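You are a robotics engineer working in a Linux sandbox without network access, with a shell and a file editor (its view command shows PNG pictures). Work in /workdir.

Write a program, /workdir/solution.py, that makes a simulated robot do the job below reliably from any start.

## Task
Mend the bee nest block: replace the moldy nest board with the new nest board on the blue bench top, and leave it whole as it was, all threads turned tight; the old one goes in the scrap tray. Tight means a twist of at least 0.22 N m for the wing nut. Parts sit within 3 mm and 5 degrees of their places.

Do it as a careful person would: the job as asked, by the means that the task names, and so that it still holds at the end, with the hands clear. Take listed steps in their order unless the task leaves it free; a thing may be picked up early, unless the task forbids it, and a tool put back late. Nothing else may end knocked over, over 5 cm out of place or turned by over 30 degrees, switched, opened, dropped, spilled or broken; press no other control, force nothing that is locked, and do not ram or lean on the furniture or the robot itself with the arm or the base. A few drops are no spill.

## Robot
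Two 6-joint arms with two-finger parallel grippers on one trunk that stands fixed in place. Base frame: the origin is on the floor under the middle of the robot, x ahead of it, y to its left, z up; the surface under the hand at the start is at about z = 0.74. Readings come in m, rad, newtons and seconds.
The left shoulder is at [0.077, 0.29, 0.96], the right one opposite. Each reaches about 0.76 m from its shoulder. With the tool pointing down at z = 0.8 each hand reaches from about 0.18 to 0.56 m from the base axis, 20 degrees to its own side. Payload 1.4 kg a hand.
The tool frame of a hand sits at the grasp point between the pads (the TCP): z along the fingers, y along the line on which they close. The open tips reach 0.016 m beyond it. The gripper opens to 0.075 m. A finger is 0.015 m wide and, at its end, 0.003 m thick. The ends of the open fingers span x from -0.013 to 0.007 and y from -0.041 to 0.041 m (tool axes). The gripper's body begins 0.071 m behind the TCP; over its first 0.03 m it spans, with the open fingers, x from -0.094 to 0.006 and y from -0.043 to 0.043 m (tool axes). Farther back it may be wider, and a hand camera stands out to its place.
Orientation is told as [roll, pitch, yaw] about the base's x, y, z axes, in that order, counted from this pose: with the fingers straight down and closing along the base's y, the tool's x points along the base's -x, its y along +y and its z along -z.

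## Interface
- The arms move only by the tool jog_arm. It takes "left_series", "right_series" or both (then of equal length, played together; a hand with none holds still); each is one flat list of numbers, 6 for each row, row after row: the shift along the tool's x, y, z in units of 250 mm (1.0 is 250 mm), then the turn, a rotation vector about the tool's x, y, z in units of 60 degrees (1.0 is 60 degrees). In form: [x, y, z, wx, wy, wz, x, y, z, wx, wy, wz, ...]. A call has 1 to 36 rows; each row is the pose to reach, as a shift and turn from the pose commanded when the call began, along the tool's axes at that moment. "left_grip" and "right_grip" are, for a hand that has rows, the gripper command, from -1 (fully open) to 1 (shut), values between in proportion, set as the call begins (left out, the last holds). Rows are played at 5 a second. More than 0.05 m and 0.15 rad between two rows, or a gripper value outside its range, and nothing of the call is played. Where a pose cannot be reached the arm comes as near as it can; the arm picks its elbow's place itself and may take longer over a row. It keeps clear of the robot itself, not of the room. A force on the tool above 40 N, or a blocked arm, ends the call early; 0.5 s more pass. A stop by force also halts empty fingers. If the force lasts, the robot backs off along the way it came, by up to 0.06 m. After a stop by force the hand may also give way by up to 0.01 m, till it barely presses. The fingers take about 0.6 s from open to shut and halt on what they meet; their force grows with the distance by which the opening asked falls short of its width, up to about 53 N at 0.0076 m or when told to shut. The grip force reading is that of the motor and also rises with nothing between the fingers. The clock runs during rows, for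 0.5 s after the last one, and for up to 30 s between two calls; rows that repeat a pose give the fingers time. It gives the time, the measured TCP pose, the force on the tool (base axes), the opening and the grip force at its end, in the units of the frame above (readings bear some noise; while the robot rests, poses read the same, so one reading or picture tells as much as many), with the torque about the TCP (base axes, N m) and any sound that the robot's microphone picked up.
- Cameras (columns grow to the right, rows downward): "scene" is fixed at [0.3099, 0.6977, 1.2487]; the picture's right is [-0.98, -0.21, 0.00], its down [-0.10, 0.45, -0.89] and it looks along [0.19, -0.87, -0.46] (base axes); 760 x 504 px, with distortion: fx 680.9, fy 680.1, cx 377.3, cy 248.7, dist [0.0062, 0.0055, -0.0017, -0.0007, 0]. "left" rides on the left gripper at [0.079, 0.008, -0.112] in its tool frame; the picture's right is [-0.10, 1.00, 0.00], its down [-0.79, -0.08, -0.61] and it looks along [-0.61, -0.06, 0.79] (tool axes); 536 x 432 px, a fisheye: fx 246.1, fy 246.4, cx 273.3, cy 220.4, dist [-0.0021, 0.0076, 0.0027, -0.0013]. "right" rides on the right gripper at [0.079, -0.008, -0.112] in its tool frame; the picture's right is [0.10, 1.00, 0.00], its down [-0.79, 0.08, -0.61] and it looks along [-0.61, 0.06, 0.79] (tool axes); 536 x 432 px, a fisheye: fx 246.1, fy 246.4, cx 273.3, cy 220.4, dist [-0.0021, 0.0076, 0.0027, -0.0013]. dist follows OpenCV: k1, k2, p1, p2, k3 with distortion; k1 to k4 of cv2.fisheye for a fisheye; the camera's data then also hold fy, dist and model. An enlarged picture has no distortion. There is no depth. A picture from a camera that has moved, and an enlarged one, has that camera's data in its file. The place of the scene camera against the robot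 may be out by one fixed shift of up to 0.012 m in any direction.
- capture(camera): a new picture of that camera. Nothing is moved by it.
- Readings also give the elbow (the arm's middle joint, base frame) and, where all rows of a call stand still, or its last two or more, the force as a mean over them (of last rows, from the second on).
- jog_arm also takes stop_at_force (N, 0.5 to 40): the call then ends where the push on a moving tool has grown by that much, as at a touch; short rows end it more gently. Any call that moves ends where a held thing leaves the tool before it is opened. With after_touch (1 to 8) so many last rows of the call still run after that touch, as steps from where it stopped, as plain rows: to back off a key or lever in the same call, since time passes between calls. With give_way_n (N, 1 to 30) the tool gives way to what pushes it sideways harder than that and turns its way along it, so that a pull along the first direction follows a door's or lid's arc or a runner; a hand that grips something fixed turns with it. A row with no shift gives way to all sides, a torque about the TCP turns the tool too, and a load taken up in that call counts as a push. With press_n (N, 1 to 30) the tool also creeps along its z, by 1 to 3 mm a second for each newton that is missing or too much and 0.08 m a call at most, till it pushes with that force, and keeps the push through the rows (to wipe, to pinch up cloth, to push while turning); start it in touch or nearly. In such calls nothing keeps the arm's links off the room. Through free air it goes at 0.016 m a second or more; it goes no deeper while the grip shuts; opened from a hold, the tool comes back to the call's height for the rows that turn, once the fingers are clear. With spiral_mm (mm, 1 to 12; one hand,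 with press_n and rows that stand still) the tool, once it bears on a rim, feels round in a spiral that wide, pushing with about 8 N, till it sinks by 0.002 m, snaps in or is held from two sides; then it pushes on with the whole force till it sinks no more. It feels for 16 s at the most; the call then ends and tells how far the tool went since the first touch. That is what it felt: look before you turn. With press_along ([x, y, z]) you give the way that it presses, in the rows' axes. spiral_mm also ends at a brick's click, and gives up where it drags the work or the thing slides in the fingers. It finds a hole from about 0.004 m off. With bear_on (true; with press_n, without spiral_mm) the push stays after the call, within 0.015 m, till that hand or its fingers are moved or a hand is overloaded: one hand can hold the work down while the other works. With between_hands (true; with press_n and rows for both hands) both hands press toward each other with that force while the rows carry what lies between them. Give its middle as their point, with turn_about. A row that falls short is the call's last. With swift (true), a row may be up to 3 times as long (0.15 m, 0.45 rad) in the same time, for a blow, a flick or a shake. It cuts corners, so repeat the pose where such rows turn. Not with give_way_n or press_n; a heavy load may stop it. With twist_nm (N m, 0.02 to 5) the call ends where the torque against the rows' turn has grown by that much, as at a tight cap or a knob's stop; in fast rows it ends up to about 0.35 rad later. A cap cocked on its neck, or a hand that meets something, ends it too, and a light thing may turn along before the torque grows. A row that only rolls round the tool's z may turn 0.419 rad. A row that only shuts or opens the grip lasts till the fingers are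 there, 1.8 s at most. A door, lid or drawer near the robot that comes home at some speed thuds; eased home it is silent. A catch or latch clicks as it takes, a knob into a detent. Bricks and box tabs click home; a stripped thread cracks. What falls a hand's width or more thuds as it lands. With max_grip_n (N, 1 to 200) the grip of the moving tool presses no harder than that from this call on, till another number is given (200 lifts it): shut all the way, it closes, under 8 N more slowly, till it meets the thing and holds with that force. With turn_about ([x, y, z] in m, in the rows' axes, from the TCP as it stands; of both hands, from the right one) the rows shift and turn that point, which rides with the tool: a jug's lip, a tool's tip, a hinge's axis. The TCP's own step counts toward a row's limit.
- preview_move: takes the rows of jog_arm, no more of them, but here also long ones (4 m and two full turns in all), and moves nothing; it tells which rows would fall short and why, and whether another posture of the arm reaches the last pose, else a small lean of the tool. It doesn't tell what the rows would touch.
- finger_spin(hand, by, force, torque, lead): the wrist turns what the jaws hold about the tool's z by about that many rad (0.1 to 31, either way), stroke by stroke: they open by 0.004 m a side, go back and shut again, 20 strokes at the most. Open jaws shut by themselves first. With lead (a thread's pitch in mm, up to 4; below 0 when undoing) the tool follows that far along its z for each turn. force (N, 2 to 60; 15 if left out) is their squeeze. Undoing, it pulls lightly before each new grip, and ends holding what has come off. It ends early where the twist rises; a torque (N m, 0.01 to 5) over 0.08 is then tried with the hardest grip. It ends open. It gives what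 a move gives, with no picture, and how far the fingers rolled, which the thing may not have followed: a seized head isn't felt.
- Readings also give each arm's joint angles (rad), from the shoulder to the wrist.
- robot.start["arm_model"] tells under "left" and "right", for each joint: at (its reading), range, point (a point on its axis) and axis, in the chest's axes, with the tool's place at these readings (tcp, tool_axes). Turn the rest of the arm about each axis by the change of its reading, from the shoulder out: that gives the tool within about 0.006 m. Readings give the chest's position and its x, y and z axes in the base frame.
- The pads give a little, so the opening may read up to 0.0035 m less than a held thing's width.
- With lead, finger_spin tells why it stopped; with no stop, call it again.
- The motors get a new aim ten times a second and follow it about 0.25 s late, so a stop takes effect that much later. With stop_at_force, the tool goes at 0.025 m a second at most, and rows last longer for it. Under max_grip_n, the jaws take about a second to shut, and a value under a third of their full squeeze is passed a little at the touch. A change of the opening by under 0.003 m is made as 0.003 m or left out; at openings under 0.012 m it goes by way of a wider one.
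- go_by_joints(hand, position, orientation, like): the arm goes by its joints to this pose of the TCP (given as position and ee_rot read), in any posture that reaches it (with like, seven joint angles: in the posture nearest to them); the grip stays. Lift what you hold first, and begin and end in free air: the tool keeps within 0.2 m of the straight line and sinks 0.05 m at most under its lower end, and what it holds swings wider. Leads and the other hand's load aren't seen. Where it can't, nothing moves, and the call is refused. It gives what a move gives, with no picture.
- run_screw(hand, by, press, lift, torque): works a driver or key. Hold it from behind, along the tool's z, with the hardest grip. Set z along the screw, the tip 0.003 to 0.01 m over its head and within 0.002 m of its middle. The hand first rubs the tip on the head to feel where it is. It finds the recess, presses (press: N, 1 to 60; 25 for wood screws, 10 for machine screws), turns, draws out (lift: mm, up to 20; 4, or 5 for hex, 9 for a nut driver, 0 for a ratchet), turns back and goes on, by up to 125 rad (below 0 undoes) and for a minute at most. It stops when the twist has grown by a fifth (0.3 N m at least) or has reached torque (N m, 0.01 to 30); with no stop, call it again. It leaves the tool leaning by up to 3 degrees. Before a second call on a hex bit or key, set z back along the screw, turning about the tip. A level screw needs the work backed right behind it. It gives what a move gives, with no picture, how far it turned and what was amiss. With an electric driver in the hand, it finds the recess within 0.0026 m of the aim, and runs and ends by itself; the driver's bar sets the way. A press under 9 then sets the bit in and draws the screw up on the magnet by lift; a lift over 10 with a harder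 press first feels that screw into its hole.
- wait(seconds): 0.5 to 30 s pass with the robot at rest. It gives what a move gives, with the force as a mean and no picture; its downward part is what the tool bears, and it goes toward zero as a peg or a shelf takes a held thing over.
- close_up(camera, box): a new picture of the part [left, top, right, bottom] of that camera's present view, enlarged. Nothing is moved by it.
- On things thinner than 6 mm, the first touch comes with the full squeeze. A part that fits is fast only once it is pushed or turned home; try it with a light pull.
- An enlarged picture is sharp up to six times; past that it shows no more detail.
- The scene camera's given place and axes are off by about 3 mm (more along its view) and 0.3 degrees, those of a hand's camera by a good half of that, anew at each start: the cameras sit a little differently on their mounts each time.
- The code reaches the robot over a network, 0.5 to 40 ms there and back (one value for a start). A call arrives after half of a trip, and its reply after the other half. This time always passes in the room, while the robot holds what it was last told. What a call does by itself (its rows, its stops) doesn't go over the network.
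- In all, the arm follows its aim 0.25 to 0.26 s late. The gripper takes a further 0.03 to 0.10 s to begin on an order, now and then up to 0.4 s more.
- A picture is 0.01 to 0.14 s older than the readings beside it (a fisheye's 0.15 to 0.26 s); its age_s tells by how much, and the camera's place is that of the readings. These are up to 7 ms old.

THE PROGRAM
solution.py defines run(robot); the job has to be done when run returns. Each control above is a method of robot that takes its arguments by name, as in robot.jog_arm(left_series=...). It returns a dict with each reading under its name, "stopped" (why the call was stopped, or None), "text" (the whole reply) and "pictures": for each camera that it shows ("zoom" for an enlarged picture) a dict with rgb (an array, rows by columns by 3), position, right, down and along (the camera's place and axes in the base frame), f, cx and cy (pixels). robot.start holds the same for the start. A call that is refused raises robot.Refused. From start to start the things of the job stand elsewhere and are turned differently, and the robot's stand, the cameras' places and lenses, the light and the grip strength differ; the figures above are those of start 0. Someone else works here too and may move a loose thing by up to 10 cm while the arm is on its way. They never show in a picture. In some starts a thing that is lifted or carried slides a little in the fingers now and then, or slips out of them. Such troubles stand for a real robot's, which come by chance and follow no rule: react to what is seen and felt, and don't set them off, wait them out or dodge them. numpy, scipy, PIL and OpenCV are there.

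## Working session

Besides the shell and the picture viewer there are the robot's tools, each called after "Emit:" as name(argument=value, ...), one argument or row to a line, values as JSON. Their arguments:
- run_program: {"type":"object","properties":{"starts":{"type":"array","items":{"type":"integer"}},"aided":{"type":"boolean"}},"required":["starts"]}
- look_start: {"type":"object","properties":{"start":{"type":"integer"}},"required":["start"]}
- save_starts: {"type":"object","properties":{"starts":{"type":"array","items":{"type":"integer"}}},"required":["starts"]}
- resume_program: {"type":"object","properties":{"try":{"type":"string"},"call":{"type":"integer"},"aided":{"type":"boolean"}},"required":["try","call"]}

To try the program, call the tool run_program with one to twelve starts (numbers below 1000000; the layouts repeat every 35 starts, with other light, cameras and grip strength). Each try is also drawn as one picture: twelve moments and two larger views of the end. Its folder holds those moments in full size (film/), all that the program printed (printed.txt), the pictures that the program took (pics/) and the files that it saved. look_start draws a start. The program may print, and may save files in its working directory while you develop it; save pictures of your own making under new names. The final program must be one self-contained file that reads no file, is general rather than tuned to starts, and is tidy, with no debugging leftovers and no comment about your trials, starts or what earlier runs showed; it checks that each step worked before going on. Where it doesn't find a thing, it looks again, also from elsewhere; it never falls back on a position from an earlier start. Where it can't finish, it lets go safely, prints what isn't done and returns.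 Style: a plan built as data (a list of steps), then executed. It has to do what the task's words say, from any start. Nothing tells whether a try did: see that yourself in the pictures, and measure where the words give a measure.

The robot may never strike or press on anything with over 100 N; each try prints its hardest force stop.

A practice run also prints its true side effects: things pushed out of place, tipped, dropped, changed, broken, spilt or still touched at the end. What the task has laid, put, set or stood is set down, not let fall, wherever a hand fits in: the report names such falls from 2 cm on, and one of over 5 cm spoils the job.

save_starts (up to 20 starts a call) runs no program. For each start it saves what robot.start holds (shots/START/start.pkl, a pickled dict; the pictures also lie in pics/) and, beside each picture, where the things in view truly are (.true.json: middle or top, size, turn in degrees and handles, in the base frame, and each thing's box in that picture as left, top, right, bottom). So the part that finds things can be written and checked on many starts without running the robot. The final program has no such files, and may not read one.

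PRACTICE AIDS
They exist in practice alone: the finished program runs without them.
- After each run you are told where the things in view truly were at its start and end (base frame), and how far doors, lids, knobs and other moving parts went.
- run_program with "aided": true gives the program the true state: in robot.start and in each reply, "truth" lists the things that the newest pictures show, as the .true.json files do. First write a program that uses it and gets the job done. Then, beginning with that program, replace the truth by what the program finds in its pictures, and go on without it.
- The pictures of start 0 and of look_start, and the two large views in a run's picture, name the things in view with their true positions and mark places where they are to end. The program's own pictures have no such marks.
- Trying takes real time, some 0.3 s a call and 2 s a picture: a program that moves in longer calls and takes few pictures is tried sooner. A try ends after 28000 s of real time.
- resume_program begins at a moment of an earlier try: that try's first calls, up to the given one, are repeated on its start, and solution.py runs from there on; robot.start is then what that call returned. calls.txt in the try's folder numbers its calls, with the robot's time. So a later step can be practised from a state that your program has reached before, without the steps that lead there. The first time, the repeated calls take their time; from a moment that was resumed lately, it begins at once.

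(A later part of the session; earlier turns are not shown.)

Emit:
run_program(
  starts=[117,118,119,120,121,122,123,124,125,126,127,128],
  aided=false,
)

```text
start 117: the program ran to its end; ended at 1398 s after 855 calls; force stops 0; side effects: none; picture: runs/025_start117/film.png
truly, at the start (base frame, m): nest board middle [0.455, -0.065, 0.769], turned -30.0 degrees; nest board middle [0.455, -0.065, 0.784], turned -30.0 degrees; nest board middle [0.429, 0.157, 0.747], turned 154.0 degrees; nest board middle [0.455, -0.065, 0.814], turned -30.0 degrees; nest board middle [0.455, -0.065, 0.829], turned -30.0 degrees; roof board middle [0.455, -0.065, 0.845], turned -30.0 degrees; wing nut middle [0.426, -0.115, 0.862], turned -30.0 degrees; wing nut middle [0.484, -0.015, 0.862], turned -30.0 degrees; moldy nest board middle [0.455, -0.065, 0.799], turned -30.0 degrees; scrap tray top [0.407, -0.334, 0.744], turned -70.0 degrees; scrap tray middle [0.407, -0.334, 0.751], turned -70.0 degrees; nest block foot middle [0.455, -0.065, 0.804], turned -30.0 degrees; escape cone middle [0.32, -0.5, 0.766], turned -90.0 degrees; escape cone middle [0.32, -0.57, 0.766], turned -90.0 degrees; short batten middle [0.507, -0.527, 0.749], turned 0.0 degrees
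truly, at the end (base frame, m): nest board middle [0.455, -0.065, 0.769], turned -30.0 degrees; nest board middle [0.455, -0.065, 0.784], turned -30.0 degrees; nest board middle [0.454, -0.065, 0.799], turned 150.0 degrees; nest board middle [0.455, -0.065, 0.814], turned -30.0 degrees; nest board middle [0.455, -0.065, 0.829], turned -30.0 degrees; roof board middle [0.455, -0.065, 0.844], turned -30.0 degrees; wing nut middle [0.426, -0.115, 0.862], turned -81.0 degrees; wing nut middle [0.484, -0.015, 0.862], turned 114.0 degrees; moldy nest board middle [0.408, -0.338, 0.751], turned -70.0 degrees; scrap tray top [0.407, -0.334, 0.744], turned -70.0 degrees; escape cone middle [0.32, -0.5, 0.766], turned -90.0 degrees; escape cone middle [0.32, -0.57, 0.766], turned -90.0 degrees; mini hive roof middle [0.37, 0.55, 0.755], turned -90.0 degrees; scrap tray middle [0.407, -0.334, 0.751], turned -70.0 degrees; mini frame middle [0.55, 0.477, 0.795], turned -90.0 degrees; frame feeder middle [0.55, 0.432, 0.795], turned -90.0 degrees
done: find the things on the bench
done: tell which board is moldy
done: bring the block within easy reach
done: take off wing nut 1
done: take off wing nut 2
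done: lay the roof aside
done: lay nest board 5 aside
done: lay nest board 4 aside
done: put the moldy board in the scrap tray
done: put the new nest board on the block
done: put nest board 4 on the block
done: put nest board 5 on the block
done: put the roof on the block
done: screw wing nut 1 on
done: screw wing nut 2 on
done: tighten wing nut 1
done: tighten wing nut 2
done: check that wing nut 1 is still tight
done: check that wing nut 2 is still tight
done: put the block back in its place
done: look the block over
done: take the hands away
The nest block is mended.

start 118: the program ran to its end; ended at 1312 s after 799 calls; force stops 0; side effects: none; picture: runs/025_start118/film.png
truly, at the start (base frame, m): nest board middle [0.405, 0.085, 0.769], turned -30.0 degrees; nest board middle [0.405, 0.085, 0.784], turned -30.0 degrees; nest board middle [0.441, 0.246, 0.747], turned -96.0 degrees; nest board middle [0.405, 0.085, 0.814], turned -30.0 degrees; nest board middle [0.405, 0.085, 0.829], turned -30.0 degrees; roof board middle [0.405, 0.085, 0.845], turned -30.0 degrees; wing nut middle [0.376, 0.035, 0.862], turned -30.0 degrees; wing nut middle [0.434, 0.135, 0.862], turned -30.0 degrees; moldy nest board middle [0.405, 0.085, 0.799], turned -30.0 degrees; scrap tray top [0.366, -0.144, 0.744], turned -73.0 degrees; scrap tray middle [0.366, -0.144, 0.751], turned -73.0 degrees; nest block foot middle [0.405, 0.085, 0.804], turned -30.0 degrees; escape cone middle [0.27, -0.35, 0.766], turned -90.0 degrees; escape cone middle [0.27, -0.42, 0.766], turned -90.0 degrees; short batten middle [0.457, -0.377, 0.749], turned 0.0 degrees
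truly, at the end (base frame, m): nest board middle [0.404, 0.087, 0.769], turned -30.0 degrees; nest board middle [0.403, 0.088, 0.784], turned -30.0 degrees; nest board middle [0.404, 0.088, 0.799], turned 150.0 degrees; nest board middle [0.404, 0.088, 0.814], turned -30.0 degrees; nest board middle [0.404, 0.088, 0.829], turned -30.0 degrees; roof board middle [0.404, 0.087, 0.844], turned -30.0 degrees; wing nut middle [0.375, 0.037, 0.862], turned 28.0 degrees; wing nut middle [0.433, 0.137, 0.862], turned 53.0 degrees; moldy nest board middle [0.366, -0.149, 0.751], turned -73.0 degrees; scrap tray top [0.366, -0.144, 0.744], turned -73.0 degrees; escape cone middle [0.27, -0.42, 0.766], turned -90.0 degrees; escape cone middle [0.27, -0.35, 0.766], turned -90.0 degrees; short batten middle [0.457, -0.43, 0.749], turned 0.0 degrees; short batten middle [0.457, -0.377, 0.749], turned 0.0 degrees; mini hive roof middle [0.32, 0.7, 0.755], turned -90.0 degrees; frame feeder middle [0.5, 0.582, 0.795], turned -90.0 degrees
done: find the things on the bench
done: tell which board is moldy
done: bring the block within easy reach
done: take off wing nut 1
done: take off wing nut 2
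done: lay the roof aside
done: lay nest board 5 aside
done: lay nest board 4 aside
done: put the moldy board in the scrap tray
done: put the new nest board on the block
done: put nest board 4 on the block
done: put nest board 5 on the block
done: put the roof on the block
done: screw wing nut 1 on
done: screw wing nut 2 on
done: tighten wing nut 1
done: tighten wing nut 2
done: check that wing nut 1 is still tight
done: check that wing nut 2 is still tight
done: put the block back in its place
done: look the block over
done: take the hands away
The nest block is mended.

start 119: the program ran to its end; ended at 1426 s after 850 calls; force stops 0; side effects: none; picture: runs/025_start119/film.png
truly, at the start (base frame, m): nest board middle [0.505, 0.085, 0.769], turned -30.0 degrees; nest board middle [0.505, 0.085, 0.784], turned -30.0 degrees; nest board middle [0.451, 0.322, 0.747], turned 76.0 degrees; nest board middle [0.505, 0.085, 0.814], turned -30.0 degrees; nest board middle [0.505, 0.085, 0.829], turned -30.0 degrees; roof board middle [0.505, 0.085, 0.845], turned -30.0 degrees; wing nut middle [0.476, 0.035, 0.862], turned -30.0 degrees; wing nut middle [0.534, 0.135, 0.862], turned -30.0 degrees; moldy nest board middle [0.505, 0.085, 0.799], turned -30.0 degrees; scrap tray top [0.537, -0.199, 0.744], turned -92.0 degrees; nest block foot middle [0.505, 0.085, 0.804], turned -30.0 degrees; escape cone middle [0.37, -0.35, 0.766], turned -90.0 degrees; scrap tray middle [0.537, -0.199, 0.751], turned -92.0 degrees; escape cone middle [0.37, -0.42, 0.766], turned -90.0 degrees; leaflet middle [0.745, 0.166, 0.873], turned -95.0 degrees
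truly, at the end (base frame, m): nest board middle [0.503, 0.085, 0.769], turned -30.0 degrees; nest board middle [0.503, 0.085, 0.784], turned -30.0 degrees; nest board middle [0.503, 0.086, 0.799], turned 150.0 degrees; nest board middle [0.503, 0.085, 0.814], turned -30.0 degrees; nest board middle [0.503, 0.085, 0.829], turned -30.0 degrees; roof board middle [0.503, 0.085, 0.844], turned -30.0 degrees; wing nut middle [0.474, 0.035, 0.862], turned 32.0 degrees; wing nut middle [0.532, 0.136, 0.862], turned 45.0 degrees; moldy nest board middle [0.535, -0.199, 0.751], turned -92.0 degrees; scrap tray top [0.537, -0.199, 0.744], turned -92.0 degrees; escape cone middle [0.37, -0.42, 0.766], turned -90.0 degrees; escape cone middle [0.37, -0.35, 0.766], turned -90.0 degrees; short batten middle [0.557, -0.43, 0.749], turned 0.0 degrees; long batten middle [0.347, -0.735, 0.749], turned -90.0 degrees; short batten middle [0.557, -0.377, 0.749], turned 0.0 degrees; mini hive roof middle [0.42, 0.7, 0.755], turned -90.0 degrees
done: find the things on the bench
done: tell which board is moldy
done: bring the block within easy reach
done: take off wing nut 1
done: take off wing nut 2
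done: lay the roof aside
done: lay nest board 5 aside
done: lay nest board 4 aside
done: put the moldy board in the scrap tray
done: put the new nest board on the block
done: put nest board 4 on the block
done: put nest board 5 on the block
done: put the roof on the block
done: screw wing nut 1 on
done: screw wing nut 2 on
done: tighten wing nut 1
done: tighten wing nut 2
done: check that wing nut 1 is still tight
done: check that wing nut 2 is still tight
done: put the block back in its place
done: look the block over
done: take the hands away
The nest block is mended.

start 120: the program ran to its end; ended at 1447 s after 871 calls; force stops 0; side effects: none; picture: runs/025_start120/film.png
truly, at the start (base frame, m): nest board middle [0.455, -0.015, 0.769], turned -30.0 degrees; nest board middle [0.455, -0.015, 0.784], turned -30.0 degrees; nest board middle [0.548, 0.159, 0.747], turned -108.0 degrees; nest board middle [0.455, -0.015, 0.814], turned -30.0 degrees; nest board middle [0.455, -0.015, 0.829], turned -30.0 degrees; roof board middle [0.455, -0.015, 0.845], turned -30.0 degrees; wing nut middle [0.426, -0.065, 0.862], turned -30.0 degrees; wing nut middle [0.484, 0.035, 0.862], turned -30.0 degrees; moldy nest board middle [0.455, -0.015, 0.799], turned -30.0 degrees; scrap tray top [0.427, -0.261, 0.744], turned -95.0 degrees; nest block foot middle [0.455, -0.015, 0.804], turned -30.0 degrees; scrap tray middle [0.427, -0.261, 0.751], turned -95.0 degrees; escape cone middle [0.32, -0.45, 0.766], turned -90.0 degrees
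truly, at the end (base frame, m): nest board middle [0.454, -0.018, 0.769], turned -30.0 degrees; nest board middle [0.454, -0.017, 0.784], turned -30.0 degrees; nest board middle [0.454, -0.017, 0.799], turned 150.0 degrees; nest board middle [0.454, -0.018, 0.814], turned -30.0 degrees; nest board middle [0.454, -0.018, 0.829], turned -30.0 degrees; roof board middle [0.454, -0.018, 0.844], turned -30.0 degrees; wing nut middle [0.425, -0.068, 0.862], turned 113.0 degrees; wing nut middle [0.483, 0.032, 0.862], turned 46.0 degrees; moldy nest board middle [0.427, -0.263, 0.751], turned -95.0 degrees; scrap tray top [0.427, -0.261, 0.744], turned -95.0 degrees; escape cone middle [0.32, -0.45, 0.766], turned -90.0 degrees; escape cone middle [0.32, -0.52, 0.766], turned -90.0 degrees; mini hive roof middle [0.37, 0.6, 0.755], turned -90.0 degrees; scrap tray middle [0.427, -0.261, 0.751], turned -95.0 degrees; frame feeder middle [0.55, 0.482, 0.795], turned -90.0 degrees; mini frame middle [0.55, 0.527, 0.795], turned -90.0 degrees
done: find the things on the bench
done: tell which board is moldy
done: bring the block within easy reach
done: take off wing nut 1
done: take off wing nut 2
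done: lay the roof aside
done: lay nest board 5 aside
done: lay nest board 4 aside
done: put the moldy board in the scrap tray
done: put the new nest board on the block
done: put nest board 4 on the block
done: put nest board 5 on the block
done: put the roof on the block
done: screw wing nut 1 on
done: screw wing nut 2 on
done: tighten wing nut 1
done: tighten wing nut 2
done: check that wing nut 1 is still tight
done: check that wing nut 2 is still tight
done: put the block back in its place
done: look the block over
done: take the hands away
The nest block is mended.

start 121: the program ran to its end; ended at 1321 s after 798 calls; force stops 0; side effects: none; picture: runs/025_start121/film.png
truly, at the start (base frame, m): nest board middle [0.505, 0.135, 0.769], turned -30.0 degrees; nest board middle [0.505, 0.135, 0.784], turned -30.0 degrees; nest board middle [0.605, 0.367, 0.747], turned -86.0 degrees; nest board middle [0.505, 0.135, 0.814], turned -30.0 degrees; nest board middle [0.505, 0.135, 0.829], turned -30.0 degrees; roof board middle [0.505, 0.135, 0.845], turned -30.0 degrees; wing nut middle [0.476, 0.085, 0.862], turned -30.0 degrees; wing nut middle [0.534, 0.185, 0.862], turned -30.0 degrees; moldy nest board middle [0.505, 0.135, 0.799], turned -30.0 degrees; scrap tray top [0.469, -0.144, 0.744], turned -68.0 degrees; scrap tray middle [0.469, -0.144, 0.751], turned -68.0 degrees; nest block foot middle [0.505, 0.135, 0.804], turned -30.0 degrees; escape cone middle [0.37, -0.3, 0.766], turned -90.0 degrees; escape cone middle [0.37, -0.37, 0.766], turned -90.0 degrees
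truly, at the end (base frame, m): nest board middle [0.504, 0.136, 0.769], turned -30.0 degrees; nest board middle [0.504, 0.136, 0.784], turned -30.0 degrees; nest board middle [0.505, 0.136, 0.799], turned -30.0 degrees; nest board middle [0.505, 0.136, 0.814], turned -30.0 degrees; nest board middle [0.504, 0.136, 0.829], turned -30.0 degrees; roof board middle [0.504, 0.136, 0.844], turned -30.0 degrees; wing nut middle [0.476, 0.086, 0.862], turned 31.0 degrees; wing nut middle [0.533, 0.187, 0.862], turned 59.0 degrees; moldy nest board middle [0.464, -0.146, 0.751], turned -68.0 degrees; scrap tray top [0.469, -0.144, 0.744], turned -68.0 degrees; escape cone middle [0.37, -0.37, 0.766], turned -90.0 degrees; escape cone middle [0.37, -0.3, 0.766], turned -90.0 degrees; long batten middle [0.347, -0.685, 0.749], turned -90.0 degrees; long batten middle [0.4, -0.685, 0.749], turned -90.0 degrees; short batten middle [0.557, -0.38, 0.749], turned 0.0 degrees; short batten middle [0.557, -0.327, 0.749], turned 0.0 degrees
done: find the things on the bench
done: tell which board is moldy
done: bring the block within easy reach
done: take off wing nut 1
done: take off wing nut 2
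done: lay the roof aside
done: lay nest board 5 aside
done: lay nest board 4 aside
done: put the moldy board in the scrap tray
done: put the new nest board on the block
done: put nest board 4 on the block
done: put nest board 5 on the block
done: put the roof on the block
done: screw wing nut 1 on
done: screw wing nut 2 on
done: tighten wing nut 1
done: tighten wing nut 2
done: check that wing nut 1 is still tight
done: check that wing nut 2 is still tight
done: put the block back in its place
done: look the block over
done: take the hands away
The nest block is mended.

start 122: the program ran to its end; ended at 1336 s after 807 calls; force stops 0; side effects: none; picture: runs/025_start122/film.png
truly, at the start (base frame, m): nest board middle [0.455, 0.085, 0.769], turned -30.0 degrees; nest board middle [0.455, 0.085, 0.784], turned -30.0 degrees; nest board middle [0.499, 0.267, 0.747], turned 76.0 degrees; nest board middle [0.455, 0.085, 0.814], turned -30.0 degrees; nest board middle [0.455, 0.085, 0.829], turned -30.0 degrees; roof board middle [0.455, 0.085, 0.845], turned -30.0 degrees; wing nut middle [0.426, 0.035, 0.862], turned -30.0 degrees; wing nut middle [0.484, 0.135, 0.862], turned -30.0 degrees; moldy nest board middle [0.455, 0.085, 0.799], turned -30.0 degrees; scrap tray top [0.507, -0.14, 0.744], turned -84.0 degrees; nest block foot middle [0.455, 0.085, 0.804], turned -30.0 degrees; scrap tray middle [0.507, -0.14, 0.751], turned -84.0 degrees; escape cone middle [0.32, -0.35, 0.766], turned -90.0 degrees; escape cone middle [0.32, -0.42, 0.766], turned -90.0 degrees
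truly, at the end (base frame, m): nest board middle [0.452, 0.087, 0.769], turned -30.0 degrees; nest board middle [0.452, 0.087, 0.784], turned -30.0 degrees; nest board middle [0.452, 0.087, 0.799], turned -30.0 degrees; nest board middle [0.453, 0.087, 0.814], turned -30.0 degrees; nest board middle [0.453, 0.087, 0.829], turned -30.0 degrees; roof board middle [0.453, 0.087, 0.844], turned -30.0 degrees; wing nut middle [0.423, 0.037, 0.862], turned 25.0 degrees; wing nut middle [0.481, 0.137, 0.862], turned -130.0 degrees; moldy nest board middle [0.504, -0.141, 0.751], turned -84.0 degrees; scrap tray top [0.507, -0.14, 0.744], turned -84.0 degrees; escape cone middle [0.32, -0.42, 0.766], turned -90.0 degrees; escape cone middle [0.32, -0.35, 0.766], turned -90.0 degrees; short batten middle [0.507, -0.43, 0.749], turned 0.0 degrees; short batten middle [0.507, -0.377, 0.749], turned 0.0 degrees; long batten middle [0.297, -0.735, 0.749], turned -90.0 degrees; mini hive roof middle [0.37, 0.7, 0.755], turned -90.0 degrees
done: find the things on the bench
done: tell which board is moldy
done: bring the block within easy reach
done: take off wing nut 1
done: take off wing nut 2
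done: lay the roof aside
done: lay nest board 5 aside
done: lay nest board 4 aside
done: put the moldy board in the scrap tray
done: put the new nest board on the block
done: put nest board 4 on the block
done: put nest board 5 on the block
done: put the roof on the block
done: screw wing nut 1 on
trying to screw wing nut 2 on: wing nut 2 is not where it was
done: screw wing nut 2 on
done: tighten wing nut 1
done: tighten wing nut 2
done: check that wing nut 1 is still tight
done: check that wing nut 2 is still tight
done: put the block back in its place
done: look the block over
done: take the hands away
The nest block is mended.

start 123: the program ran to its end; ended at 1430 s after 869 calls; force stops 0; side effects: none; picture: runs/025_start123/film.png
truly, at the start (base frame, m): nest board middle [0.505, 0.135, 0.769], turned -30.0 degrees; nest board middle [0.505, 0.135, 0.784], turned -30.0 degrees; nest board middle [0.458, 0.361, 0.747], turned 8.0 degrees; nest board middle [0.505, 0.135, 0.814], turned -30.0 degrees; nest board middle [0.505, 0.135, 0.829], turned -30.0 degrees; roof board middle [0.505, 0.135, 0.845], turned -30.0 degrees; wing nut middle [0.476, 0.085, 0.862], turned -30.0 degrees; wing nut middle [0.534, 0.185, 0.862], turned -30.0 degrees; moldy nest board middle [0.505, 0.135, 0.799], turned -30.0 degrees; scrap tray top [0.478, -0.116, 0.744], turned -109.0 degrees; scrap tray middle [0.478, -0.116, 0.751], turned -109.0 degrees; escape cone middle [0.37, -0.3, 0.766], turned -90.0 degrees; nest block foot middle [0.505, 0.135, 0.804], turned -30.0 degrees; escape cone middle [0.37, -0.37, 0.766], turned -90.0 degrees
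truly, at the end (base frame, m): nest board middle [0.504, 0.135, 0.769], turned -30.0 degrees; nest board middle [0.504, 0.135, 0.784], turned -30.0 degrees; nest board middle [0.504, 0.135, 0.799], turned -30.0 degrees; nest board middle [0.504, 0.135, 0.814], turned -30.0 degrees; nest board middle [0.504, 0.136, 0.829], turned -30.0 degrees; roof board middle [0.504, 0.136, 0.844], turned -30.0 degrees; wing nut middle [0.474, 0.085, 0.862], turned 40.0 degrees; wing nut middle [0.532, 0.186, 0.862], turned 62.0 degrees; moldy nest board middle [0.467, -0.111, 0.751], turned -109.0 degrees; scrap tray top [0.478, -0.116, 0.744], turned -109.0 degrees; escape cone middle [0.37, -0.37, 0.766], turned -90.0 degrees; escape cone middle [0.37, -0.3, 0.766], turned -90.0 degrees; long batten middle [0.347, -0.685, 0.749], turned -90.0 degrees; long batten middle [0.4, -0.685, 0.749], turned -90.0 degrees; short batten middle [0.557, -0.38, 0.749], turned 0.0 degrees; short batten middle [0.557, -0.327, 0.749], turned 0.0 degrees
done: find the things on the bench
done: tell which board is moldy
done: bring the block within easy reach
done: take off wing nut 1
done: take off wing nut 2
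done: lay the roof aside
done: lay nest board 5 aside
done: lay nest board 4 aside
done: put the moldy board in the scrap tray
trying to put the new nest board on the block: the left arm stopped short: stopped in row 7 (left hand): the held thing left the tool; the commanded pose is now the measured one
done: put the new nest board on the block
trying to put nest board 4 on the block: the left arm stopped short: stopped in row 6 (left hand): the held thing left the tool; the commanded pose is now the measured one
done: put nest board 4 on the block
done: put nest board 5 on the block
done: put the roof on the block
done: screw wing nut 1 on
trying to screw wing nut 2 on: wing nut 2 is not where it was
done: screw wing nut 2 on
done: tighten wing nut 1
done: tighten wing nut 2
done: check that wing nut 1 is still tight
done: check that wing nut 2 is still tight
done: put the block back in its place
done: look the block over
done: take the hands away
The nest block is mended.

start 124: the program ran to its end; ended at 1349 s after 805 calls; force stops 0; side effects: none; picture: runs/025_start124/film.png
truly, at the start (base frame, m): nest board middle [0.405, -0.015, 0.769], turned -30.0 degrees; nest board middle [0.405, -0.015, 0.784], turned -30.0 degrees; nest board middle [0.39, 0.189, 0.747], turned 30.0 degrees; nest board middle [0.405, -0.015, 0.814], turned -30.0 degrees; nest board middle [0.405, -0.015, 0.829], turned -30.0 degrees; roof board middle [0.405, -0.015, 0.845], turned -30.0 degrees; wing nut middle [0.376, -0.065, 0.862], turned -30.0 degrees; wing nut middle [0.434, 0.035, 0.862], turned -30.0 degrees; moldy nest board middle [0.405, -0.015, 0.799], turned -30.0 degrees; scrap tray top [0.525, -0.27, 0.744], turned -79.0 degrees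; nest block foot middle [0.405, -0.015, 0.804], turned -30.0 degrees; scrap tray middle [0.525, -0.27, 0.751], turned -79.0 degrees; escape cone middle [0.27, -0.45, 0.766], turned -90.0 degrees; leaflet middle [0.699, 0.069, 0.873], turned -90.0 degrees; escape cone middle [0.27, -0.52, 0.766], turned -90.0 degrees; short batten middle [0.457, -0.477, 0.749], turned 0.0 degrees
truly, at the end (base frame, m): nest board middle [0.406, -0.017, 0.769], turned -30.0 degrees; nest board middle [0.406, -0.017, 0.784], turned -30.0 degrees; nest board middle [0.406, -0.017, 0.799], turned -30.0 degrees; nest board middle [0.406, -0.017, 0.814], turned -30.0 degrees; nest board middle [0.406, -0.017, 0.829], turned -30.0 degrees; roof board middle [0.406, -0.017, 0.844], turned -30.0 degrees; wing nut middle [0.377, -0.068, 0.862], turned 101.0 degrees; wing nut middle [0.435, 0.033, 0.862], turned 45.0 degrees; moldy nest board middle [0.524, -0.27, 0.751], turned -79.0 degrees; scrap tray top [0.525, -0.27, 0.744], turned -79.0 degrees; escape cone middle [0.27, -0.45, 0.766], turned -90.0 degrees; escape cone middle [0.27, -0.52, 0.766], turned -90.0 degrees; mini hive roof middle [0.32, 0.6, 0.755], turned -90.0 degrees; short batten middle [0.457, -0.477, 0.749], turned 0.0 degrees; frame feeder middle [0.5, 0.482, 0.795], turned -90.0 degrees; mini frame middle [0.5, 0.527, 0.795], turned -90.0 degrees
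done: find the things on the bench
done: tell which board is moldy
done: bring the block within easy reach
done: take off wing nut 1
done: take off wing nut 2
done: lay the roof aside
done: lay nest board 5 aside
done: lay nest board 4 aside
done: put the moldy board in the scrap tray
done: put the new nest board on the block
done: put nest board 4 on the block
done: put nest board 5 on the block
done: put the roof on the block
done: screw wing nut 1 on
done: screw wing nut 2 on
done: tighten wing nut 1
done: tighten wing nut 2
done: check that wing nut 1 is still tight
done: check that wing nut 2 is still tight
done: put the block back in its place
done: look the block over
done: take the hands away
The nest block is mended.

start 125: the program ran to its end; ended at 1452 s after 885 calls; force stops 0; side effects: none; picture: runs/025_start125/film.png
truly, at the start (base frame, m): nest board middle [0.405, -0.015, 0.769], turned -30.0 degrees; nest board middle [0.405, -0.015, 0.784], turned -30.0 degrees; nest board middle [0.475, 0.204, 0.747], turned 112.0 degrees; nest board middle [0.405, -0.015, 0.814], turned -30.0 degrees; nest board middle [0.405, -0.015, 0.829], turned -30.0 degrees; roof board middle [0.405, -0.015, 0.845], turned -30.0 degrees; wing nut middle [0.376, -0.065, 0.862], turned -30.0 degrees; wing nut middle [0.434, 0.035, 0.862], turned -30.0 degrees; moldy nest board middle [0.405, -0.015, 0.799], turned -30.0 degrees; scrap tray top [0.492, -0.267, 0.744], turned -108.0 degrees; nest block foot middle [0.405, -0.015, 0.804], turned -30.0 degrees; scrap tray middle [0.492, -0.267, 0.751], turned -108.0 degrees; escape cone middle [0.27, -0.45, 0.766], turned -90.0 degrees; escape cone middle [0.27, -0.52, 0.766], turned -90.0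 degrees; short batten middle [0.457, -0.477, 0.749], turned 0.0 degrees
truly, at the end (base frame, m): nest board middle [0.407, -0.014, 0.769], turned -30.0 degrees; nest board middle [0.407, -0.014, 0.784], turned -30.0 degrees; nest board middle [0.407, -0.014, 0.799], turned -30.0 degrees; nest board middle [0.407, -0.014, 0.814], turned -30.0 degrees; nest board middle [0.407, -0.014, 0.829], turned -30.0 degrees; roof board middle [0.407, -0.014, 0.844], turned -30.0 degrees; wing nut middle [0.378, -0.064, 0.862], turned 107.0 degrees; wing nut middle [0.436, 0.037, 0.862], turned -144.0 degrees; moldy nest board middle [0.493, -0.267, 0.751], turned -108.0 degrees; scrap tray top [0.492, -0.267, 0.744], turned -108.0 degrees; escape cone middle [0.27, -0.45, 0.766], turned -90.0 degrees; escape cone middle [0.27, -0.52, 0.766], turned -90.0 degrees; mini hive roof middle [0.32, 0.6, 0.755], turned -90.0 degrees; short batten middle [0.457, -0.477, 0.749], turned 0.0 degrees; frame feeder middle [0.5, 0.482, 0.795], turned -90.0 degrees; short batten middle [0.457, -0.53, 0.749], turned 0.0 degrees
done: find the things on the bench
done: tell which board is moldy
done: bring the block within easy reach
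done: take off wing nut 1
done: take off wing nut 2
done: lay the roof aside
done: lay nest board 5 aside
done: lay nest board 4 aside
done: put the moldy board in the scrap tray
done: put the new nest board on the block
done: put nest board 4 on the block
done: put nest board 5 on the block
done: put the roof on the block
done: screw wing nut 1 on
done: screw wing nut 2 on
done: tighten wing nut 1
done: tighten wing nut 2
done: check that wing nut 1 is still tight
done: check that wing nut 2 is still tight
done: put the block back in its place
done: look the block over
done: take the hands away
The nest block is mended.

start 126: the program ran to its end; ended at 1345 s after 807 calls; force stops 0; side effects: none; picture: runs/025_start126/film.png
truly, at the start (base frame, m): nest board middle [0.355, 0.085, 0.769], turned -30.0 degrees; nest board middle [0.355, 0.085, 0.784], turned -30.0 degrees; nest board middle [0.348, 0.283, 0.747], turned -56.0 degrees; nest board middle [0.355, 0.085, 0.814], turned -30.0 degrees; nest board middle [0.355, 0.085, 0.829], turned -30.0 degrees; roof board middle [0.355, 0.085, 0.845], turned -30.0 degrees; wing nut middle [0.326, 0.035, 0.862], turned -30.0 degrees; wing nut middle [0.384, 0.135, 0.862], turned -30.0 degrees; moldy nest board middle [0.355, 0.085, 0.799], turned -30.0 degrees; scrap tray top [0.456, -0.143, 0.744], turned -89.0 degrees; nest block foot middle [0.355, 0.085, 0.804], turned -30.0 degrees; scrap tray middle [0.456, -0.143, 0.751], turned -89.0 degrees; escape cone middle [0.22, -0.35, 0.766], turned -90.0 degrees; leaflet middle [0.695, 0.115, 0.873], turned -85.0 degrees; short batten middle [0.407, -0.377, 0.749], turned 0.0 degrees; escape cone middle [0.22, -0.42, 0.766], turned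 -90.0 degrees
truly, at the end (base frame, m): nest board middle [0.355, 0.088, 0.769], turned -30.0 degrees; nest board middle [0.355, 0.088, 0.784], turned -30.0 degrees; nest board middle [0.355, 0.088, 0.799], turned -30.0 degrees; nest board middle [0.355, 0.088, 0.814], turned -30.0 degrees; nest board middle [0.355, 0.088, 0.829], turned -30.0 degrees; roof board middle [0.355, 0.088, 0.844], turned -30.0 degrees; wing nut middle [0.326, 0.038, 0.862], turned 22.0 degrees; wing nut middle [0.383, 0.138, 0.862], turned 47.0 degrees; moldy nest board middle [0.457, -0.145, 0.751], turned -89.0 degrees; scrap tray top [0.456, -0.143, 0.744], turned -89.0 degrees; escape cone middle [0.22, -0.42, 0.766], turned -90.0 degrees; escape cone middle [0.22, -0.35, 0.766], turned -90.0 degrees; short batten middle [0.407, -0.43, 0.749], turned 0.0 degrees; short batten middle [0.407, -0.377, 0.749], turned 0.0 degrees; frame feeder middle [0.45, 0.582, 0.795], turned -90.0 degrees; mini frame middle [0.45, 0.627, 0.795], turned -90.0 degrees
done: find the things on the bench
done: tell which board is moldy
done: bring the block within easy reach
done: take off wing nut 1
done: take off wing nut 2
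done: lay the roof aside
done: lay nest board 5 aside
done: lay nest board 4 aside
done: put the moldy board in the scrap tray
done: put the new nest board on the block
done: put nest board 4 on the block
done: put nest board 5 on the block
done: put the roof on the block
done: screw wing nut 1 on
done: screw wing nut 2 on
done: tighten wing nut 1
done: tighten wing nut 2
done: check that wing nut 1 is still tight
done: check that wing nut 2 is still tight
done: put the block back in its place
done: look the block over
done: take the hands away
The nest block is mended.

start 127: the program ran to its end; ended at 1486 s after 945 calls; force stops 0; side effects: none; picture: runs/025_start127/film.png
truly, at the start (base frame, m): nest board middle [0.455, -0.065, 0.769], turned -30.0 degrees; nest board middle [0.455, -0.065, 0.784], turned -30.0 degrees; nest board middle [0.525, 0.107, 0.747], turned 106.0 degrees; nest board middle [0.455, -0.065, 0.814], turned -30.0 degrees; nest board middle [0.455, -0.065, 0.829], turned -30.0 degrees; roof board middle [0.455, -0.065, 0.845], turned -30.0 degrees; wing nut middle [0.426, -0.115, 0.862], turned -30.0 degrees; wing nut middle [0.484, -0.015, 0.862], turned -30.0 degrees; moldy nest board middle [0.455, -0.065, 0.799], turned -30.0 degrees; scrap tray top [0.419, -0.304, 0.744], turned -110.0 degrees; scrap tray middle [0.419, -0.304, 0.751], turned -110.0 degrees; nest block foot middle [0.455, -0.065, 0.804], turned -30.0 degrees; escape cone middle [0.32, -0.5, 0.766], turned -90.0 degrees
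truly, at the end (base frame, m): nest board middle [0.455, -0.066, 0.769], turned -30.0 degrees; nest board middle [0.455, -0.066, 0.784], turned -30.0 degrees; nest board middle [0.454, -0.066, 0.799], turned -30.0 degrees; nest board middle [0.454, -0.066, 0.814], turned -30.0 degrees; nest board middle [0.454, -0.066, 0.829], turned -30.0 degrees; roof board middle [0.455, -0.067, 0.844], turned -30.0 degrees; wing nut middle [0.425, -0.116, 0.862], turned 97.0 degrees; wing nut middle [0.484, -0.016, 0.862], turned -72.0 degrees; moldy nest board middle [0.417, -0.306, 0.751], turned -110.0 degrees; scrap tray top [0.419, -0.304, 0.744], turned -110.0 degrees; escape cone middle [0.32, -0.5, 0.766], turned -90.0 degrees; escape cone middle [0.32, -0.57, 0.766], turned -90.0 degrees; mini hive roof middle [0.37, 0.55, 0.755], turned -90.0 degrees; scrap tray middle [0.419, -0.304, 0.751], turned -110.0 degrees; mini frame middle [0.55, 0.477, 0.795], turned -90.0 degrees; frame feeder middle [0.55, 0.432, 0.795], turned -90.0 degrees
done: find the things on the bench
done: tell which board is moldy
done: bring the block within easy reach
done: take off wing nut 1
done: take off wing nut 2
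done: lay the roof aside
done: lay nest board 5 aside
done: lay nest board 4 aside
done: put the moldy board in the scrap tray
done: put the new nest board on the block
done: put nest board 4 on the block
done: put nest board 5 on the block
done: put the roof on the block
done: screw wing nut 1 on
done: screw wing nut 2 on
trying to tighten wing nut 1: the fingers missed wing nut 1
done: tighten wing nut 1
done: tighten wing nut 2
done: check that wing nut 1 is still tight
done: check that wing nut 2 is still tight
done: put the block back in its place
done: look the block over
done: take the hands away
The nest block is mended.

start 128: the program ran to its end; ended at 1404 s after 858 calls; force stops 1, the hardest at 40 N; side effects: none; picture: runs/025_start128/film.png
truly, at the start (base frame, m): nest board middle [0.455, 0.085, 0.769], turned -30.0 degrees; nest board middle [0.455, 0.085, 0.784], turned -30.0 degrees; nest board middle [0.387, 0.39, 0.747], turned -160.0 degrees; nest board middle [0.455, 0.085, 0.814], turned -30.0 degrees; nest board middle [0.455, 0.085, 0.829], turned -30.0 degrees; roof board middle [0.455, 0.085, 0.845], turned -30.0 degrees; wing nut middle [0.426, 0.035, 0.862], turned -30.0 degrees; wing nut middle [0.484, 0.135, 0.862], turned -30.0 degrees; moldy nest board middle [0.455, 0.085, 0.799], turned -30.0 degrees; scrap tray top [0.453, -0.123, 0.744], turned -86.0 degrees; nest block foot middle [0.455, 0.085, 0.804], turned -30.0 degrees; scrap tray middle [0.453, -0.123, 0.751], turned -86.0 degrees; escape cone middle [0.32, -0.35, 0.766], turned -90.0 degrees; escape cone middle [0.32, -0.42, 0.766], turned -90.0 degrees
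truly, at the end (base frame, m): nest board middle [0.453, 0.087, 0.769], turned -30.0 degrees; nest board middle [0.453, 0.087, 0.784], turned -30.0 degrees; nest board middle [0.453, 0.087, 0.799], turned 150.0 degrees; nest board middle [0.453, 0.087, 0.814], turned -30.0 degrees; nest board middle [0.453, 0.087, 0.829], turned -30.0 degrees; roof board middle [0.453, 0.088, 0.844], turned -30.0 degrees; wing nut middle [0.424, 0.037, 0.862], turned 35.0 degrees; wing nut middle [0.482, 0.138, 0.862], turned 54.0 degrees; moldy nest board middle [0.451, -0.124, 0.751], turned -86.0 degrees; scrap tray top [0.453, -0.123, 0.744], turned -86.0 degrees; escape cone middle [0.32, -0.42, 0.766], turned -90.0 degrees; escape cone middle [0.32, -0.35, 0.766], turned -90.0 degrees; short batten middle [0.507, -0.43, 0.749], turned 0.0 degrees; short batten middle [0.507, -0.377, 0.749], turned 0.0 degrees; long batten middle [0.297, -0.735, 0.749], turned -90.0 degrees; mini hive roof middle [0.37, 0.7, 0.755], turned -90.0 degrees
done: find the things on the bench
done: tell which board is moldy
done: bring the block within easy reach
done: take off wing nut 1
done: take off wing nut 2
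done: lay the roof aside
done: lay nest board 5 aside
done: lay nest board 4 aside
done: put the moldy board in the scrap tray
done: put the new nest board on the block
done: put nest board 4 on the block
done: put nest board 5 on the block
done: put the roof on the block
done: screw wing nut 1 on
done: screw wing nut 2 on
done: tighten wing nut 1
trying to tighten wing nut 2: the left arm stopped short: stopped in row 2 (left hand): the force on the tool passed its limit at 40 N (the readings are from after the stop); the commanded pose is now the measured one
done: tighten wing nut 2
done: check that wing nut 1 is still tight
done: check that wing nut 2 is still tight
done: put the block back in its place
done: look the block over
done: take the hands away
The nest block is mended.
```

```bash
cd /workdir/runs/025_start128; grep -n -v "jog_arm$\|close_up$\|capture$" calls.txt | head; N=$(grep -n go_by_joints calls.txt | awk -F: '$1>600{print $1}' | head -20); echo $N; cd ../025_start123; grep -n -v "jog_arm$\|close_up$" calls.txt | awk -F: '$1>30' | head -20
```

```text
1:1 0.8 s go_by_joints
3:3 5.1 s go_by_joints
573:573 958.1 s go_by_joints
702:702 1189.2 s go_by_joints
775:775 1292.2 s go_by_joints
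702 775
349:349 601.9 s go_by_joints
354:354 608.8 s capture
404:404 674.8 s go_by_joints
409:409 680.0 s capture
609:609 1014.5 s go_by_joints
620:620 1028.3 s capture
727:727 1231.9 s go_by_joints
863:863 1423.8 s capture
```

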